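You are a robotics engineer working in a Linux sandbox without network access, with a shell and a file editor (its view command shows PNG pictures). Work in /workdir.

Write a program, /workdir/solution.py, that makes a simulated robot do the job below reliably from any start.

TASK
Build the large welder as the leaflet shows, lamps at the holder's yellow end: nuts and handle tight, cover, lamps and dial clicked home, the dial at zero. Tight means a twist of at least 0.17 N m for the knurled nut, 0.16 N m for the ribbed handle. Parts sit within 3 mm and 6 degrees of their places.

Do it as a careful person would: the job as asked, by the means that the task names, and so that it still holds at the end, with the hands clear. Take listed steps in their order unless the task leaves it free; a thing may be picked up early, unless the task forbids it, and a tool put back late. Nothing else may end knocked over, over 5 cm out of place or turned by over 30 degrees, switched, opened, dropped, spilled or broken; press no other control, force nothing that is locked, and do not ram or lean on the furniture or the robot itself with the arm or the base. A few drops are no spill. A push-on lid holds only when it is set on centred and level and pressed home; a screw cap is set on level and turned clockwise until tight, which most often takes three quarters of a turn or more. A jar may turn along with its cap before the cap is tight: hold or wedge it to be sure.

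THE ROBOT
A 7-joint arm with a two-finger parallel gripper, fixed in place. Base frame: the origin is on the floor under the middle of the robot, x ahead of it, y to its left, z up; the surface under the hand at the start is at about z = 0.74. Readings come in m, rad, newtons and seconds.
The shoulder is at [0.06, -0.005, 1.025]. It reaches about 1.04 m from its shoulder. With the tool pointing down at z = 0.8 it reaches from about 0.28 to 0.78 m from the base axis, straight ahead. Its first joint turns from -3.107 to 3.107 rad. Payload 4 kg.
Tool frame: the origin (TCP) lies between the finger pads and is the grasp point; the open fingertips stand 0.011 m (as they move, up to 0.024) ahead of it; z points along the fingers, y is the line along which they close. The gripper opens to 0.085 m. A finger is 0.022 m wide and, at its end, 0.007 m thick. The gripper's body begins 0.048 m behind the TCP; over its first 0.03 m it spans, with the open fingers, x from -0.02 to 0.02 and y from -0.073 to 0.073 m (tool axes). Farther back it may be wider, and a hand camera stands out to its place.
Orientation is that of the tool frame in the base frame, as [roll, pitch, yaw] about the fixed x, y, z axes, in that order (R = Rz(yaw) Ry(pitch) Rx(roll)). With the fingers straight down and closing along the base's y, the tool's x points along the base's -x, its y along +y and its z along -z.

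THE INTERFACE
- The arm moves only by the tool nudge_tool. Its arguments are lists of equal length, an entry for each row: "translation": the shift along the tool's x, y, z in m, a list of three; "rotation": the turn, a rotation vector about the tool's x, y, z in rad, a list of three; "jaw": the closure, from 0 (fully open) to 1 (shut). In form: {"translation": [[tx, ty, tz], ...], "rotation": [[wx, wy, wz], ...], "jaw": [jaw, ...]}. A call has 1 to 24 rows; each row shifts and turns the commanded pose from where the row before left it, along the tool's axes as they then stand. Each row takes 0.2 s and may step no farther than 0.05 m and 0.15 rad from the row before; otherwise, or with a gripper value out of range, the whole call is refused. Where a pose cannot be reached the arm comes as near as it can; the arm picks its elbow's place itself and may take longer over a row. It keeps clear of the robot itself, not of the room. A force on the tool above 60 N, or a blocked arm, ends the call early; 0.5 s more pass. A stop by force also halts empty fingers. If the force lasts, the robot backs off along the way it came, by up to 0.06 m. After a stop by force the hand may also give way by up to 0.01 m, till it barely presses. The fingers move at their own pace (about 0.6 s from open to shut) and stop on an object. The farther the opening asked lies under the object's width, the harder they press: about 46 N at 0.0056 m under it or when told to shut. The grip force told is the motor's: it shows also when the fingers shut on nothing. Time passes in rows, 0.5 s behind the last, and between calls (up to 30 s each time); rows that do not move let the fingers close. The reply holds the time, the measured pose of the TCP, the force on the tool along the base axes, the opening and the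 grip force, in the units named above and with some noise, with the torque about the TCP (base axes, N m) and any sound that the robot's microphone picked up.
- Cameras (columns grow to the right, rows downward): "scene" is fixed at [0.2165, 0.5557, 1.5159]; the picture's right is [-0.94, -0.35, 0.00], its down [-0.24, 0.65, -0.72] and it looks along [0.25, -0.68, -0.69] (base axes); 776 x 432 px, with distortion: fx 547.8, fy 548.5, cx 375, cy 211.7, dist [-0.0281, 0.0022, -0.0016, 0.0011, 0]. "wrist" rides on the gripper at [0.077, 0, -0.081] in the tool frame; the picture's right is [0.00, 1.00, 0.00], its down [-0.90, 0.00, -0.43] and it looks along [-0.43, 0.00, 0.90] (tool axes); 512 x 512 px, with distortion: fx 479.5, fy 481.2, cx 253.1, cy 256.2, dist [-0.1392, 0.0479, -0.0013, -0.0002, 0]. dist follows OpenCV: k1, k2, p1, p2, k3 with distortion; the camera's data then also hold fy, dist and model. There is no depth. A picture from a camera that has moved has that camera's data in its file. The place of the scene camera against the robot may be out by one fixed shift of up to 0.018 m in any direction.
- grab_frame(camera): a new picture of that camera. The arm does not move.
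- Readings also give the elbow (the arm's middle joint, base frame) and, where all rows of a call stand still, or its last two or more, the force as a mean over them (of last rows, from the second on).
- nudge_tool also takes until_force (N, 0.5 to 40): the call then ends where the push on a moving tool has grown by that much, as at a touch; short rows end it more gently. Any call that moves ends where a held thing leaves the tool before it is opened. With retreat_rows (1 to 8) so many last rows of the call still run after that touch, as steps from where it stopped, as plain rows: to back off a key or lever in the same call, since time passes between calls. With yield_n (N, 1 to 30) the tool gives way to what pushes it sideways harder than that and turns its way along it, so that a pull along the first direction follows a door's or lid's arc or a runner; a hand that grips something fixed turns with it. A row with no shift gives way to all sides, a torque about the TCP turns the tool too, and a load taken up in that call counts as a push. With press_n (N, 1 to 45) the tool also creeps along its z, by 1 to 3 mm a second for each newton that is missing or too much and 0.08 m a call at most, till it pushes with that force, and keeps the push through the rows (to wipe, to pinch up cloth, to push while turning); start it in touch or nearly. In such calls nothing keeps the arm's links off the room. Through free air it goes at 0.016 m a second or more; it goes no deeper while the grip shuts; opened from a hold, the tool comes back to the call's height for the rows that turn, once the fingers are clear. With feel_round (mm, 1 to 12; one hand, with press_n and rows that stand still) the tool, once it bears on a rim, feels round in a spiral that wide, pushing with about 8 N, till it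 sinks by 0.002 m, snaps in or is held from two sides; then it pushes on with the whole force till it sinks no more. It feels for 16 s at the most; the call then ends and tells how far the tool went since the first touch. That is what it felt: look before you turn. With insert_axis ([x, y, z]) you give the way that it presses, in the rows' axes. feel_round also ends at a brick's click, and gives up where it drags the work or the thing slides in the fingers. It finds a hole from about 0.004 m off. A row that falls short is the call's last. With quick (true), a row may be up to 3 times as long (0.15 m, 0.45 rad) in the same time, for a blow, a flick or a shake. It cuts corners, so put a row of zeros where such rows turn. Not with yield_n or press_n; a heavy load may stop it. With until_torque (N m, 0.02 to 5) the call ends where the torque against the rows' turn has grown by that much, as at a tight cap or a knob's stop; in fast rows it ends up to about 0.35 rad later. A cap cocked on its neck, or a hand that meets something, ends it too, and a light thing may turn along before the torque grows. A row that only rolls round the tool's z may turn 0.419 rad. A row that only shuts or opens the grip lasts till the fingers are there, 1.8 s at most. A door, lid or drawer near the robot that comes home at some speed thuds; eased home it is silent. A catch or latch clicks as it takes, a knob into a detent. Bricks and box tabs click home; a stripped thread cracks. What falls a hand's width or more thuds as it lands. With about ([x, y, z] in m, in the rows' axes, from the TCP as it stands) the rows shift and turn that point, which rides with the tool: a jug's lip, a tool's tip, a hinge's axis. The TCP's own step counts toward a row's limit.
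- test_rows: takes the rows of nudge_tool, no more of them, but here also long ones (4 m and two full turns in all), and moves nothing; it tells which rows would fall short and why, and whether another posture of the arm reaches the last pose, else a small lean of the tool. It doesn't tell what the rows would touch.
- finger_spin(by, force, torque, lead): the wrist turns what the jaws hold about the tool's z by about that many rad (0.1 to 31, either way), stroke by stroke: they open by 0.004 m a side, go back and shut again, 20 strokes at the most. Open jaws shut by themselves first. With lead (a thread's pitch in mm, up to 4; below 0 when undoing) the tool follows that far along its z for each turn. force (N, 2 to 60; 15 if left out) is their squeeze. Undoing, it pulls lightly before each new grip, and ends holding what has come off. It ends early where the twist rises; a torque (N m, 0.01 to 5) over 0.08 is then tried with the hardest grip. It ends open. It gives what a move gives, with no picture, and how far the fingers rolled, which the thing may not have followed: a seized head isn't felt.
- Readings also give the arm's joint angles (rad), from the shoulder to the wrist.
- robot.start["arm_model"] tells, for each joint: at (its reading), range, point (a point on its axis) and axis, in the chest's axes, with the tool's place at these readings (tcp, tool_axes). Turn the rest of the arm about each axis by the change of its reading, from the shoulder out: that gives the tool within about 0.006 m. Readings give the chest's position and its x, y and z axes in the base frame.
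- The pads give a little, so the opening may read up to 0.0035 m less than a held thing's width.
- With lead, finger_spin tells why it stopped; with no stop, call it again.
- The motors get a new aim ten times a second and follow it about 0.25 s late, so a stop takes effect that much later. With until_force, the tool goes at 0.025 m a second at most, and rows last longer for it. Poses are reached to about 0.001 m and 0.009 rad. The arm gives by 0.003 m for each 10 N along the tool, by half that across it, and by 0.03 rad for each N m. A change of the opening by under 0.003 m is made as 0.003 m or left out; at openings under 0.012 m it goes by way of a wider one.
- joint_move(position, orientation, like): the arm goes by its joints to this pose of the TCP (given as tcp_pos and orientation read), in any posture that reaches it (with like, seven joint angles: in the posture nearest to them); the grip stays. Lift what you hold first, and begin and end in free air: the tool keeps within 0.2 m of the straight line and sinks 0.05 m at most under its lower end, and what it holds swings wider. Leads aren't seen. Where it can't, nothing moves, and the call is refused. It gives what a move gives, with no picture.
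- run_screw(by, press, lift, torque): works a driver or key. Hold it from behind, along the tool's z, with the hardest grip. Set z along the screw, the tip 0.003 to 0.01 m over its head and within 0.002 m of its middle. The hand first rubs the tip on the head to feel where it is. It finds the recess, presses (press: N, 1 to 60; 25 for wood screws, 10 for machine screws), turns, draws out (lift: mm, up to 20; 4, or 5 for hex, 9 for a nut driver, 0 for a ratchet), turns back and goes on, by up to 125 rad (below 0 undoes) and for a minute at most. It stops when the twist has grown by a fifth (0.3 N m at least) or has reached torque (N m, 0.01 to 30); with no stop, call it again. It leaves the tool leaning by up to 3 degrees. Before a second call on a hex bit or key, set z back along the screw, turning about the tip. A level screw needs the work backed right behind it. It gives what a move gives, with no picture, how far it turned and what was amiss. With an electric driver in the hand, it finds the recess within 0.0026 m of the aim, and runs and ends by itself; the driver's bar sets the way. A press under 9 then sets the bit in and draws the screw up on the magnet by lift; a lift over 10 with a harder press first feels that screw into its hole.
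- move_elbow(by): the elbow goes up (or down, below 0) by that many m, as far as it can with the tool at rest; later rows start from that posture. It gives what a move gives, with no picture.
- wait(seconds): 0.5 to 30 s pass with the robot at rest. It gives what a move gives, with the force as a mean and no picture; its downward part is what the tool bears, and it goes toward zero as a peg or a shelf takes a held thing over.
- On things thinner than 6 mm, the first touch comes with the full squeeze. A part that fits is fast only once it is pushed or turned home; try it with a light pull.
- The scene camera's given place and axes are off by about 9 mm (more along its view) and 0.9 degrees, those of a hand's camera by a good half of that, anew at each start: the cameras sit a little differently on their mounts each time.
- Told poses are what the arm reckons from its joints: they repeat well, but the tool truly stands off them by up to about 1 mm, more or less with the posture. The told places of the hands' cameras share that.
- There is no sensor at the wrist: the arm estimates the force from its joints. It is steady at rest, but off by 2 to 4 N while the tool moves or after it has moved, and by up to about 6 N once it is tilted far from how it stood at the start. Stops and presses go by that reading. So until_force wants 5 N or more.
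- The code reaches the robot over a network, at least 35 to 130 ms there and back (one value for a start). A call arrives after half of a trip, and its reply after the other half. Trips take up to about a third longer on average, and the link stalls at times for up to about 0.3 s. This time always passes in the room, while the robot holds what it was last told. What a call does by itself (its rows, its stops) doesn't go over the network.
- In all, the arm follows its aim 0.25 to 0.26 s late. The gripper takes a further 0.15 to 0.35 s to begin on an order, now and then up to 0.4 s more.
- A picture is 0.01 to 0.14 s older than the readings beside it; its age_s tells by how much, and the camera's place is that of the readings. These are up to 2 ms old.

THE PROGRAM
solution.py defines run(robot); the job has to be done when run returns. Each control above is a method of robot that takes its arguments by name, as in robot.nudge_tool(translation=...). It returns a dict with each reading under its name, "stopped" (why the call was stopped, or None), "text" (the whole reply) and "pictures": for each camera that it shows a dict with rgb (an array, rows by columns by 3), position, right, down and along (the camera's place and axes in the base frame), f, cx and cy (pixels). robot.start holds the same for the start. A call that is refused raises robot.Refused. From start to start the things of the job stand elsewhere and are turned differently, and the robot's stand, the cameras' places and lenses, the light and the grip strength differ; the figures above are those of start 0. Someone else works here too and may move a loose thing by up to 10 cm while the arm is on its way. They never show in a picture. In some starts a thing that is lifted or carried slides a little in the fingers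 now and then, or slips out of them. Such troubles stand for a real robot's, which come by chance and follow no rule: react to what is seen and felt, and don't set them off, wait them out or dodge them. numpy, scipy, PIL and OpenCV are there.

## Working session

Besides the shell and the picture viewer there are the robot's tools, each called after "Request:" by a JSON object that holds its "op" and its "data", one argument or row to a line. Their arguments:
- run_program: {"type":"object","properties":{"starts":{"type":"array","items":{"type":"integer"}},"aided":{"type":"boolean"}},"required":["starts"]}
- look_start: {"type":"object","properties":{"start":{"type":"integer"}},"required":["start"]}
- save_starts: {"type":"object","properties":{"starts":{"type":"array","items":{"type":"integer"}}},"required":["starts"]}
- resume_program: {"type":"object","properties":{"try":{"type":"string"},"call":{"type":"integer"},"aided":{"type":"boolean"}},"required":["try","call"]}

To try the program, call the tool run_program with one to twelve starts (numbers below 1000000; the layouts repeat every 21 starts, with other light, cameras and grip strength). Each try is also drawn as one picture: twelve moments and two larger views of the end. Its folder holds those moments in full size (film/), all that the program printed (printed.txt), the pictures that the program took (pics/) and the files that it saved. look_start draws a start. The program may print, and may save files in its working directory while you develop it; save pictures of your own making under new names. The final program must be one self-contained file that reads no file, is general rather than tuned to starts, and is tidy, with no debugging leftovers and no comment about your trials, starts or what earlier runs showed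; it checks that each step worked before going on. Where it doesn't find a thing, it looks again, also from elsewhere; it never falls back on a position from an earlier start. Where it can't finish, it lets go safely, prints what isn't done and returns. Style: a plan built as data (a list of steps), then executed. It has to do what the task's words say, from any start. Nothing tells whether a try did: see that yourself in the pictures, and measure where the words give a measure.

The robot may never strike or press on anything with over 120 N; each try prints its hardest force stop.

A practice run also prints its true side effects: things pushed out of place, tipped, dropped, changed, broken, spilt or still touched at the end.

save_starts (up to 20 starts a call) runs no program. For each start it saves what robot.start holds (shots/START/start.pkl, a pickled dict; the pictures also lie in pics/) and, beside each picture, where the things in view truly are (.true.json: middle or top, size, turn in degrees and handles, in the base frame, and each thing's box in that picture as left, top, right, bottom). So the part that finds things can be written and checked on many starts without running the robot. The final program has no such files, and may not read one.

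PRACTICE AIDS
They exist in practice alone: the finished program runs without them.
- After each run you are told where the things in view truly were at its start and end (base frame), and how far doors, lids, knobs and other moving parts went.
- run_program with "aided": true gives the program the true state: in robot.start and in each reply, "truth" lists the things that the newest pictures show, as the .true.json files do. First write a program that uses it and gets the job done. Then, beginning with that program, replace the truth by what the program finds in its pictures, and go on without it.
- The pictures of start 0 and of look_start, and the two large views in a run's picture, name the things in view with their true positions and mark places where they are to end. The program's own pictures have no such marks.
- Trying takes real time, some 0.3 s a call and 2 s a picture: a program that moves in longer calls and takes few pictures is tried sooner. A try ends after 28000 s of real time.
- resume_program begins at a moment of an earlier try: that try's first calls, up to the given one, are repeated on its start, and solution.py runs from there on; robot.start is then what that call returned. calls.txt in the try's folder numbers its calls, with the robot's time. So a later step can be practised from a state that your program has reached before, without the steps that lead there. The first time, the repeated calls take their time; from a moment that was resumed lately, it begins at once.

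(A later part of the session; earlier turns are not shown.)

Request:
{"op": "run_program", "data": {
  "starts": [1050,1051,1053,1054,1055,1056,1057,1059,1062,1063,1069,1070],
  "aided": false
}}

```text
start 1050: the program ran to its end; ended at 1775 s after 864 calls; force stops 0; side effects: lw grip on the floor; picture: runs/027_start1050/film.png
truly, at the start (base frame, m): large heating plate middle [0.661, 0.096, 0.805], turned -91.0 degrees; cartridge heater middle [0.793, 0.116, 0.772], turned 81.0 degrees; cartridge heater middle [0.514, 0.049, 0.772], turned -26.0 degrees; temperature probe middle [0.663, 0.188, 0.764], turned 51.0 degrees; ceramic spacer middle [0.476, 0.096, 0.752], turned 14.0 degrees; short spacer middle [0.522, 0.139, 0.747], turned 10.0 degrees; ceramic spacer middle [0.635, 0.262, 0.752], turned 41.0 degrees; short spacer middle [0.504, -0.002, 0.747], turned -7.0 degrees; heat shield middle [0.58, 0.118, 0.747], turned -97.0 degrees; mounting flange middle [0.44, -0.151, 0.747], turned 150.0 degrees; long-spindle thermostat middle [0.528, -0.046, 0.759], turned 88.0 degrees; finned cooler middle [0.681, -0.11, 0.748], turned -125.0 degrees; knurled nut middle [0.379, -0.398, 0.746], turned 5.0 degrees; knurled nut middle [0.605, -0.497, 0.746], turned -157.0 degrees; large welder cover middle [0.635, -0.303, 0.76], turned -60.0 degrees; red panel lamp middle [0.762, 0.023, 0.748], turned -90.0 degrees
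truly, at the end (base frame, m): large heating plate middle [0.6, -0.09, 0.813], turned -90.0 degrees; ceramic spacer middle [0.6, -0.145, 0.83], turned -61.0 degrees; heat shield middle [0.599, -0.09, 0.836], turned -90.0 degrees; mounting flange middle [0.6, -0.09, 0.865], turned -90.0 degrees; large welder cover middle [0.6, -0.09, 0.886], turned -90.0 degrees; red panel lamp middle [0.615, -0.031, 0.896], turned 80.0 degrees; white panel lamp middle [0.587, -0.031, 0.896], turned -80.0 degrees; heat dial middle [0.6, -0.063, 0.902], turned -88.0 degrees
Trying again: the mounting flange slipped out of the fingers.
Trying again: the handle slipped out of the fingers.
Trying again: no handle is to be seen.
Trying again: no handle is to be seen.
Trying again: no handle is to be seen.
Stopped: no handle is to be seen. Not done: handle.

start 1051: the program ran to its end; ended at 1728 s after 734 calls; force stops 0; side effects: none; picture: runs/027_start1051/film.png
truly, at the start (base frame, m): large heating plate middle [0.51, 0.014, 0.805], turned -66.0 degrees; cartridge heater middle [0.461, -0.174, 0.772], turned -113.0 degrees; cartridge heater middle [0.643, -0.261, 0.772], turned 126.0 degrees; temperature probe middle [0.52, -0.247, 0.77], turned -161.0 degrees; ceramic spacer middle [0.622, 0.088, 0.752], turned 98.0 degrees; short spacer middle [0.787, 0.138, 0.747], turned 163.0 degrees; ceramic spacer middle [0.612, 0.041, 0.752], turned 12.0 degrees; short spacer middle [0.64, -0.198, 0.747], turned -46.0 degrees; heat shield middle [0.4, -0.269, 0.747], turned 165.0 degrees; mounting flange middle [0.471, -0.454, 0.747], turned -75.0 degrees; long-spindle thermostat middle [0.712, -0.23, 0.759], turned -27.0 degrees; finned cooler middle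 [0.65, -0.569, 0.748], turned -10.0 degrees; knurled nut middle [0.478, -0.589, 0.746], turned 72.0 degrees; knurled nut middle [0.486, -0.668, 0.746], turned 59.0 degrees; large welder cover middle [0.623, -0.419, 0.76], turned -106.0 degrees; red panel lamp middle [0.643, -0.192, 0.762], turned -177.0 degrees
truly, at the end (base frame, m): large heating plate middle [0.55, -0.24, 0.813], turned -89.0 degrees; ceramic spacer middle [0.55, -0.297, 0.83], turned 38.0 degrees; heat shield middle [0.55, -0.24, 0.836], turned 90.0 degrees; mounting flange middle [0.55, -0.24, 0.865], turned -89.0 degrees; large welder cover middle [0.55, -0.24, 0.886], turned -89.0 degrees; red panel lamp middle [0.563, -0.181, 0.896], turned 33.0 degrees; white panel lamp middle [0.535, -0.181, 0.896], turned -104.0 degrees; heat dial middle [0.549, -0.213, 0.902], turned -89.0 degrees; ribbed handle middle [0.55, -0.264, 0.941], turned -88.0 degrees
Trying again: the cooler doesn't go in.

start 1053: the program ran to its end; ended at 1721 s after 718 calls; force stops 0; side effects: none; picture: runs/027_start1053/film.png
truly, at the start (base frame, m): large heating plate middle [0.585, 0.025, 0.805], turned -90.0 degrees; cartridge heater middle [0.465, -0.164, 0.772], turned 46.0 degrees; cartridge heater middle [0.449, 0.268, 0.772], turned 16.0 degrees; temperature probe middle [0.355, -0.045, 0.764], turned -162.0 degrees; ceramic spacer middle [0.745, 0.006, 0.752], turned -49.0 degrees; short spacer middle [0.574, 0.18, 0.747], turned -78.0 degrees; ceramic spacer middle [0.52, -0.049, 0.752], turned 161.0 degrees; short spacer middle [0.365, -0.184, 0.747], turned -130.0 degrees; heat shield middle [0.465, 0.054, 0.747], turned 158.0 degrees; mounting flange middle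 [0.465, -0.374, 0.747], turned -158.0 degrees; long-spindle thermostat middle [0.615, -0.472, 0.759], turned 35.0 degrees; finned cooler middle [0.46, -0.238, 0.748], turned -170.0 degrees; knurled nut middle [0.442, -0.457, 0.746], turned -81.0 degrees; knurled nut middle [0.66, -0.542, 0.746], turned -84.0 degrees; large welder cover middle [0.692, -0.351, 0.76], turned -71.0 degrees; red panel lamp middle [0.753, -0.039, 0.748], turned -42.0 degrees
truly, at the end (base frame, m): large heating plate middle [0.55, -0.19, 0.813], turned -90.0 degrees; ceramic spacer middle [0.55, -0.247, 0.83], turned -33.0 degrees; heat shield middle [0.55, -0.189, 0.836], turned 90.0 degrees; mounting flange middle [0.55, -0.19, 0.865], turned -90.0 degrees; large welder cover middle [0.55, -0.19, 0.886], turned -90.0 degrees; red panel lamp middle [0.564, -0.131, 0.896], turned 28.0 degrees; white panel lamp middle [0.536, -0.131, 0.896], turned 80.0 degrees; heat dial middle [0.55, -0.163, 0.902], turned -93.0 degrees; ribbed handle middle [0.55, -0.214, 0.941], turned 31.0 degrees
Trying again: the knurled nut slipped out of the fingers.

start 1054: the program ran to its end; ended at 750 s after 446 calls; force stops 0; side effects: none; picture: runs/027_start1054/film.png
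truly, at the start (base frame, m): large heating plate middle [0.563, 0.02, 0.805], turned -85.0 degrees; cartridge heater middle [0.726, 0.125, 0.772], turned -83.0 degrees; cartridge heater middle [0.58, -0.18, 0.778], turned 136.0 degrees; temperature probe middle [0.457, 0.057, 0.764], turned 99.0 degrees; ceramic spacer middle [0.574, -0.104, 0.752], turned 40.0 degrees; short spacer middle [0.658, -0.216, 0.747], turned -16.0 degrees; ceramic spacer middle [0.396, -0.062, 0.752], turned 81.0 degrees; short spacer middle [0.495, -0.024, 0.747], turned 61.0 degrees; heat shield middle [0.385, -0.208, 0.747], turned -25.0 degrees; mounting flange middle [0.379, -0.38, 0.747], turned -64.0 degrees; long-spindle thermostat middle [0.672, -0.321, 0.759], turned -118.0 degrees; finned cooler middle [0.498, -0.511, 0.748], turned -165.0 degrees; knurled nut middle [0.584, -0.581, 0.746], turned -152.0 degrees; knurled nut middle [0.519, -0.453, 0.746], turned 10.0 degrees; large welder cover middle [0.635, -0.438, 0.76], turned -88.0 degrees; red panel lamp middle [0.705, -0.165, 0.748], turned 117.0 degrees
truly, at the end (base frame, m): heat shield middle [0.37, -0.139, 0.81], turned 90.0 degrees; mounting flange middle [0.378, -0.381, 0.747], turned -63.0 degrees; finned cooler middle [0.498, -0.511, 0.748], turned -165.0 degrees; knurled nut middle [0.584, -0.581, 0.746], turned -152.0 degrees; knurled nut middle [0.519, -0.453, 0.746], turned 10.0 degrees
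Trying again: the heat shield has moved.
Trying again: the heat shield slipped out of the fingers.
Trying again: the heat shield slipped out of the fingers.
Trying again: the heat shield slipped out of the fingers.
Trying again: the heat shield isn't to be found.
Trying again: no heat shield is to be seen.
Trying again: no heat shield is to be seen.
Trying again: no heat shield is to be seen.
Stopped: no heat shield is to be seen. Not done: heat shield, first short spacer, second short spacer, flange, first nut, second nut, thermostat, cooler, cover, dial, white lamp, red lamp, handle.

start 1055: the program ran to its end; ended at 1668 s after 696 calls; force stops 0; side effects: none; picture: runs/027_start1055/film.png
truly, at the start (base frame, m): large heating plate middle [0.511, 0.002, 0.805], turned -96.0 degrees; cartridge heater middle [0.629, -0.279, 0.772], turned 68.0 degrees; cartridge heater middle [0.71, -0.06, 0.772], turned 60.0 degrees; temperature probe middle [0.519, -0.252, 0.77], turned 84.0 degrees; ceramic spacer middle [0.756, 0.188, 0.752], turned 15.0 degrees; short spacer middle [0.797, 0.03, 0.747], turned 140.0 degrees; ceramic spacer middle [0.656, 0.17, 0.752], turned -38.0 degrees; short spacer middle [0.681, -0.221, 0.747], turned -55.0 degrees; heat shield middle [0.407, 0.09, 0.747], turned -50.0 degrees; mounting flange middle [0.614, -0.674, 0.747], turned -15.0 degrees; long-spindle thermostat middle [0.523, -0.361, 0.759], turned -173.0 degrees; finned cooler middle [0.437, -0.119, 0.748], turned -126.0 degrees; knurled nut middle [0.362, -0.378, 0.746], turned -132.0 degrees; knurled nut middle [0.501, -0.509, 0.746], turned 147.0 degrees; large welder cover middle [0.657, -0.395, 0.76], turned 178.0 degrees; red panel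 lamp middle [0.711, -0.007, 0.748], turned 49.0 degrees
truly, at the end (base frame, m): large heating plate middle [0.55, -0.191, 0.813], turned -89.0 degrees; ceramic spacer middle [0.55, -0.135, 0.83], turned -73.0 degrees; heat shield middle [0.551, -0.191, 0.836], turned -89.0 degrees; mounting flange middle [0.551, -0.19, 0.865], turned -89.0 degrees; large welder cover middle [0.551, -0.19, 0.886], turned -89.0 degrees; red panel lamp middle [0.564, -0.131, 0.896], turned -12.0 degrees; white panel lamp middle [0.536, -0.131, 0.896], turned 40.0 degrees; heat dial middle [0.55, -0.163, 0.902], turned -89.0 degrees; ribbed handle middle [0.551, -0.214, 0.941], turned 107.0 degrees
Trying again: the ceramic spacer has moved.

start 1056: the program ran to its end; ended at 1704 s after 707 calls; force stops 0; side effects: none; picture: runs/027_start1056/film.png
truly, at the start (base frame, m): large heating plate middle [0.534, 0.123, 0.805], turned -114.0 degrees; cartridge heater middle [0.649, 0.243, 0.772], turned -178.0 degrees; cartridge heater middle [0.62, -0.189, 0.772], turned 103.0 degrees; temperature probe middle [0.48, -0.145, 0.764], turned 33.0 degrees; ceramic spacer middle [0.584, 0.268, 0.752], turned 38.0 degrees; short spacer middle [0.623, -0.123, 0.747], turned 18.0 degrees; ceramic spacer middle [0.557, 0.005, 0.752], turned -1.0 degrees; short spacer middle [0.612, 0.031, 0.747], turned -136.0 degrees; heat shield middle [0.366, 0.139, 0.747], turned 123.0 degrees; mounting flange middle [0.402, -0.582, 0.747], turned -128.0 degrees; long-spindle thermostat middle [0.683, -0.172, 0.759], turned 118.0 degrees; finned cooler middle [0.481, -0.265, 0.748], turned -132.0 degrees; knurled nut middle [0.443, -0.383, 0.746], turned 54.0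 degrees; knurled nut middle [0.376, -0.356, 0.746], turned 168.0 degrees; large welder cover middle [0.61, -0.388, 0.76], turned -51.0 degrees; red panel lamp middle [0.733, 0.062, 0.748], turned 148.0 degrees
truly, at the end (base frame, m): large heating plate middle [0.55, -0.141, 0.813], turned 90.0 degrees; ceramic spacer middle [0.549, -0.197, 0.83], turned -31.0 degrees; heat shield middle [0.549, -0.141, 0.836], turned 89.0 degrees; mounting flange middle [0.549, -0.14, 0.865], turned -90.0 degrees; large welder cover middle [0.549, -0.14, 0.886], turned -90.0 degrees; white panel lamp middle [0.535, -0.081, 0.896], turned -39.0 degrees; heat dial middle [0.549, -0.113, 0.902], turned -91.0 degrees; ribbed handle middle [0.549, -0.164, 0.941], turned -75.0 degrees
Trying again: the heat shield slipped out of the fingers.

start 1057: the program ran to its end; ended at 1693 s after 705 calls; force stops 0; side effects: none; picture: runs/027_start1057/film.png
truly, at the start (base frame, m): large heating plate middle [0.536, -0.008, 0.805], turned -79.0 degrees; cartridge heater middle [0.483, 0.028, 0.772], turned -5.0 degrees; cartridge heater middle [0.485, -0.088, 0.772], turned 160.0 degrees; temperature probe middle [0.447, 0.075, 0.764], turned 10.0 degrees; ceramic spacer middle [0.625, -0.221, 0.752], turned 146.0 degrees; ceramic spacer middle [0.743, 0.021, 0.752], turned -11.0 degrees; short spacer middle [0.74, -0.185, 0.747], turned 69.0 degrees; heat shield middle [0.421, 0.185, 0.747], turned 8.0 degrees; mounting flange middle [0.368, -0.433, 0.747], turned 95.0 degrees; long-spindle thermostat middle [0.724, -0.414, 0.759], turned 42.0 degrees; finned cooler middle [0.489, -0.631, 0.748], turned -153.0 degrees; knurled nut middle [0.369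, -0.625, 0.746], turned -22.0 degrees; knurled nut middle [0.557, -0.607, 0.746], turned 111.0 degrees; large welder cover middle [0.561, -0.46, 0.76], turned -120.0 degrees; red panel lamp middle [0.635, -0.114, 0.748], turned -22.0 degrees; white panel lamp middle [0.687, -0.22, 0.748], turned 8.0 degrees
truly, at the end (base frame, m): large heating plate middle [0.55, -0.24, 0.813], turned -89.0 degrees; ceramic spacer middle [0.55, -0.295, 0.83], turned 117.0 degrees; heat shield middle [0.55, -0.24, 0.836], turned -89.0 degrees; mounting flange middle [0.549, -0.239, 0.865], turned -89.0 degrees; large welder cover middle [0.549, -0.239, 0.886], turned -89.0 degrees; red panel lamp middle [0.562, -0.18, 0.896], turned 51.0 degrees; white panel lamp middle [0.534, -0.181, 0.896], turned 83.0 degrees; heat dial middle [0.549, -0.212, 0.902], turned -89.0 degrees; ribbed handle middle [0.549, -0.263, 0.941], turned 179.0 degrees

start 1059: the program ran to its end; ended at 1733 s after 736 calls; force stops 0; side effects: none; picture: runs/027_start1059/film.png
truly, at the start (base frame, m): large heating plate middle [0.624, 0.115, 0.805], turned -104.0 degrees; cartridge heater middle [0.527, 0.118, 0.772], turned -44.0 degrees; cartridge heater middle [0.782, 0.119, 0.772], turned 21.0 degrees; temperature probe middle [0.523, 0.163, 0.764], turned 47.0 degrees; ceramic spacer middle [0.765, 0.018, 0.752], turned -63.0 degrees; short spacer middle [0.658, -0.003, 0.747], turned -19.0 degrees; ceramic spacer middle [0.479, 0.052, 0.752], turned -106.0 degrees; short spacer middle [0.775, -0.024, 0.747], turned -78.0 degrees; heat shield middle [0.475, -0.159, 0.747], turned -137.0 degrees; mounting flange middle [0.741, -0.246, 0.747], turned -96.0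 degrees; long-spindle thermostat middle [0.671, -0.12, 0.759], turned 106.0 degrees; finned cooler middle [0.657, -0.202, 0.748], turned -95.0 degrees; knurled nut middle [0.524, -0.54, 0.746], turned -137.0 degrees; knurled nut middle [0.68, -0.375, 0.746], turned -10.0 degrees; large welder cover middle [0.611, -0.365, 0.76], turned -84.0 degrees; red panel lamp middle [0.686, 0.036, 0.748], turned 89.0 degrees
truly, at the end (base frame, m): large heating plate middle [0.6, -0.14, 0.813], turned 91.0 degrees; ceramic spacer middle [0.601, -0.196, 0.83], turned -108.0 degrees; heat shield middle [0.6, -0.14, 0.836], turned 90.0 degrees; mounting flange middle [0.6, -0.14, 0.865], turned -89.0 degrees; large welder cover middle [0.6, -0.14, 0.886], turned -89.0 degrees; red panel lamp middle [0.613, -0.08, 0.896], turned 42.0 degrees; white panel lamp middle [0.585, -0.081, 0.896], turned -39.0 degrees; heat dial middle [0.6, -0.113, 0.902], turned -86.0 degrees; ribbed handle middle [0.6, -0.164, 0.941], turned -115.0 degrees
Trying again: the heat shield has moved.

start 1062: the program ran to its end; ended at 1678 s after 710 calls; force stops 0; side effects: none; picture: runs/027_start1062/film.png
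truly, at the start (base frame, m): large heating plate middle [0.611, -0.035, 0.805], turned -76.0 degrees; cartridge heater middle [0.733, 0.113, 0.772], turned 78.0 degrees; cartridge heater middle [0.583, 0.086, 0.772], turned -150.0 degrees; temperature probe middle [0.686, -0.207, 0.764], turned -7.0 degrees; ceramic spacer middle [0.534, -0.024, 0.752], turned -31.0 degrees; short spacer middle [0.768, 0.007, 0.747], turned -147.0 degrees; ceramic spacer middle [0.779, -0.086, 0.752], turned 176.0 degrees; short spacer middle [0.532, -0.147, 0.747], turned -180.0 degrees; heat shield middle [0.473, 0.13, 0.747], turned -126.0 degrees; mounting flange middle [0.423, -0.176, 0.747], turned -44.0 degrees; long-spindle thermostat middle [0.718, -0.276, 0.759], turned 101.0 degrees; finned cooler middle [0.396, -0.499, 0.748], turned 59.0 degrees; knurled nut middle [0.493, -0.614, 0.746], turned 175.0 degrees; knurled nut middle [0.449, -0.574, 0.746], turned -62.0 degrees; large welder cover middle [0.611, -0.455, 0.76], turned -52.0 degrees; red panel lamp middle [0.689, -0.061, 0.748], turned 166.0 degrees
truly, at the end (base frame, m): large heating plate middle [0.6, -0.24, 0.813], turned -89.0 degrees; heat shield middle [0.601, -0.24, 0.836], turned 91.0 degrees; mounting flange middle [0.6, -0.24, 0.865], turned -89.0 degrees; large welder cover middle [0.6, -0.24, 0.886], turned -89.0 degrees; red panel lamp middle [0.613, -0.181, 0.896], turned 24.0 degrees; white panel lamp middle [0.585, -0.181, 0.896], turned 39.0 degrees; heat dial middle [0.6, -0.213, 0.902], turned -89.0 degrees; ribbed handle middle [0.601, -0.264, 0.941], turned -107.0 degrees

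start 1063: the program ran to its end; ended at 1654 s after 739 calls; force stops 0; side effects: none; picture: runs/027_start1063/film.png
truly, at the start (base frame, m): large heating plate middle [0.578, 0.137, 0.805], turned -80.0 degrees; cartridge heater middle [0.498, 0.258, 0.772], turned -141.0 degrees; cartridge heater middle [0.702, -0.107, 0.772], turned 159.0 degrees; temperature probe middle [0.485, 0.2, 0.764], turned 172.0 degrees; ceramic spacer middle [0.461, 0.037, 0.752], turned 70.0 degrees; short spacer middle [0.522, 0.202, 0.747], turned 174.0 degrees; ceramic spacer middle [0.646, 0.159, 0.752], turned -80.0 degrees; short spacer middle [0.645, -0.1, 0.747], turned 141.0 degrees; heat shield middle [0.408, -0.074, 0.747], turned -70.0 degrees; mounting flange middle [0.491, -0.547, 0.747], turned 164.0 degrees; long-spindle thermostat middle [0.645, -0.487, 0.759], turned -58.0 degrees; finned cooler middle [0.402, -0.236, 0.748], turned 132.0 degrees; knurled nut middle [0.407, -0.382, 0.746], turned -2.0 degrees; knurled nut middle [0.514, -0.349, 0.746], turned 147.0 degrees; large welder cover middle [0.62, -0.222, 0.76], turned -93.0 degrees; red panel lamp middle [0.633, 0.071, 0.748], turned -72.0 degrees
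truly, at the end (base frame, m): large heating plate middle [0.55, -0.089, 0.813], turned -90.0 degrees; ceramic spacer middle [0.55, -0.033, 0.83], turned 9.0 degrees; heat shield middle [0.55, -0.09, 0.836], turned -91.0 degrees; mounting flange middle [0.55, -0.089, 0.865], turned -90.0 degrees; large welder cover middle [0.55, -0.089, 0.886], turned -90.0 degrees; red panel lamp middle [0.564, -0.03, 0.896], turned 53.0 degrees; white panel lamp middle [0.536, -0.03, 0.896], turned -82.0 degrees; heat dial middle [0.55, -0.062, 0.902], turned -89.0 degrees; ribbed handle middle [0.55, -0.113, 0.941], turned 79.0 degrees
Trying again: the handle slipped out of the fingers.

start 1069: the program ran to its end; ended at 1705 s after 703 calls; force stops 0; side effects: none; picture: runs/027_start1069/film.png
truly, at the start (base frame, m): large heating plate middle [0.617, 0.1, 0.805], turned -114.0 degrees; cartridge heater middle [0.703, 0.252, 0.772], turned -71.0 degrees; cartridge heater middle [0.68, -0.146, 0.772], turned -93.0 degrees; temperature probe middle [0.501, -0.113, 0.764], turned 141.0 degrees; ceramic spacer middle [0.781, 0.111, 0.752], turned 89.0 degrees; short spacer middle [0.507, 0.015, 0.747], turned -138.0 degrees; ceramic spacer middle [0.535, 0.076, 0.752], turned -156.0 degrees; short spacer middle [0.76, 0.304, 0.747], turned -64.0 degrees; heat shield middle [0.373, 0.021, 0.747], turned -84.0 degrees; mounting flange middle [0.439, -0.192, 0.747], turned -90.0 degrees; long-spindle thermostat middle [0.744, -0.148, 0.759], turned 143.0 degrees; finned cooler middle [0.75, -0.306, 0.748], turned 29.0 degrees; knurled nut middle [0.454, -0.438, 0.746], turned -76.0 degrees; knurled nut middle [0.423, -0.51, 0.746], turned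 -34.0 degrees; large welder cover middle [0.56, -0.311, 0.76], turned 64.0 degrees; red panel lamp middle [0.756, -0.008, 0.748], turned -167.0 degrees
truly, at the end (base frame, m): large heating plate middle [0.6, -0.09, 0.813], turned -90.0 degrees; ceramic spacer middle [0.6, -0.146, 0.83], turned 29.0 degrees; heat shield middle [0.6, -0.09, 0.836], turned -90.0 degrees; mounting flange middle [0.6, -0.09, 0.865], turned -90.0 degrees; large welder cover middle [0.6, -0.09, 0.886], turned -90.0 degrees; red panel lamp middle [0.614, -0.031, 0.896], turned 81.0 degrees; white panel lamp middle [0.586, -0.031, 0.896], turned -40.0 degrees; heat dial middle [0.6, -0.063, 0.902], turned -90.0 degrees; ribbed handle middle [0.6, -0.114, 0.941], turned 32.0 degrees
Trying again: the cover has moved.
Trying again: the dial isn't in its place.

start 1070: the program ran to its end; ended at 1805 s after 857 calls; force stops 0; side effects: none; picture: runs/027_start1070/film.png
truly, at the start (base frame, m): large heating plate middle [0.612, 0.008, 0.805], turned -79.0 degrees; cartridge heater middle [0.63, -0.191, 0.772], turned -30.0 degrees; cartridge heater middle [0.644, -0.273, 0.772], turned 136.0 degrees; temperature probe middle [0.481, -0.278, 0.764], turned -166.0 degrees; ceramic spacer middle [0.371, 0.029, 0.752], turned -51.0 degrees; short spacer middle [0.775, 0.05, 0.747], turned 176.0 degrees; ceramic spacer middle [0.458, 0.066, 0.752], turned -7.0 degrees; short spacer middle [0.757, 0.191, 0.747], turned -172.0 degrees; heat shield middle [0.399, -0.054, 0.747], turned -18.0 degrees; mounting flange middle [0.432, -0.448, 0.747], turned -65.0 degrees; long-spindle thermostat middle [0.43, -0.273, 0.759], turned 83.0 degrees; finned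 cooler middle [0.672, -0.592, 0.748], turned -116.0 degrees; knurled nut middle [0.311, -0.554, 0.746], turned 119.0 degrees; knurled nut middle [0.563, -0.642, 0.746], turned 54.0 degrees; large welder cover middle [0.592, -0.46, 0.76], turned -118.0 degrees; red panel lamp middle [0.642, -0.106, 0.748], turned -93.0 degrees
truly, at the end (base frame, m): large heating plate middle [0.55, -0.24, 0.813], turned -90.0 degrees; ceramic spacer middle [0.55, -0.184, 0.83], turned -67.0 degrees; heat shield middle [0.55, -0.241, 0.836], turned -90.0 degrees; mounting flange middle [0.55, -0.241, 0.865], turned -90.0 degrees; large welder cover middle [0.55, -0.241, 0.886], turned -90.0 degrees; red panel lamp middle [0.564, -0.182, 0.896], turned 57.0 degrees; white panel lamp middle [0.536, -0.182, 0.896], turned 41.0 degrees; heat dial middle [0.55, -0.214, 0.902], turned -90.0 degrees; thirty-two millimetre spigot die middle [0.497, 0.265, 0.757], turned -90.0 degrees; twenty-five millimetre socket die middle [0.5, 0.345, 0.755], turned -90.0 degrees; forty millimetre socket die middle [0.575, 0.265, 0.758], turned -90.0 degrees
Trying again: the handle isn't to be found.
Trying again: no handle is to be seen.
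Trying again: no handle is to be seen.
Trying again: no handle is to be seen.
Stopped: no handle is to be seen. Not done: handle.
```

```bash
cd /workdir; ls; ls runs | tail -30; wc -l src/*.py solution.py
```

```text
build.py
dev
pics
runs
shots
solution.py
solution_027.py
src
src_015
src_018
src_021
src_022
src_026
src_027
start0
view
022_start51
022_start54
022_start55
023_start45
024_start45
025_start45
026_start62
026_start65
026_start66
026_start71
026_start73
026_start74
026_start77
026_start78
026_start79
026_start80
026_start81
026_start82
027_start1050
027_start1051
027_start1053
027_start1054
027_start1055
027_start1056
027_start1057
027_start1059
027_start1062
027_start1063
027_start1069
027_start1070
   361 src/p1_geo.py
   446 src/p2_see.py
   388 src/p3_arm.py
   267 src/p4_bench.py
   510 src/p5_job.py
  1939 solution.py
  3911 total
```

```bash
cd /workdir; for s in 1050 1054 1070; do echo == $s; cat runs/027_start$s/printed.txt; ls runs/027_start$s; wc -l runs/027_start$s/calls.txt; done
```

```text
== 1050
Trying again: the mounting flange slipped out of the fingers.
Trying again: the handle slipped out of the fingers.
Trying again: no handle is to be seen.
Trying again: no handle is to be seen.
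Trying again: no handle is to be seen.
Stopped: no handle is to be seen. Not done: handle.
calls.txt
film
film.png
pics
printed.txt
solution.py
864 runs/027_start1050/calls.txt
== 1054
Trying again: the heat shield has moved.
Trying again: the heat shield slipped out of the fingers.
Trying again: the heat shield slipped out of the fingers.
Trying again: the heat shield slipped out of the fingers.
Trying again: the heat shield isn't to be found.
Trying again: no heat shield is to be seen.
Trying again: no heat shield is to be seen.
Trying again: no heat shield is to be seen.
Stopped: no heat shield is to be seen. Not done: heat shield, first short spacer, second short spacer, flange, first nut, second nut, thermostat, cooler, cover, dial, white lamp, red lamp, handle.
calls.txt
film
film.png
pics
printed.txt
solution.py
446 runs/027_start1054/calls.txt
== 1070
Trying again: the handle isn't to be found.
Trying again: no handle is to be seen.
Trying again: no handle is to be seen.
Trying again: no handle is to be seen.
Stopped: no handle is to be seen. Not done: handle.
calls.txt
film
film.png
pics
printed.txt
solution.py
857 runs/027_start1070/calls.txt
```

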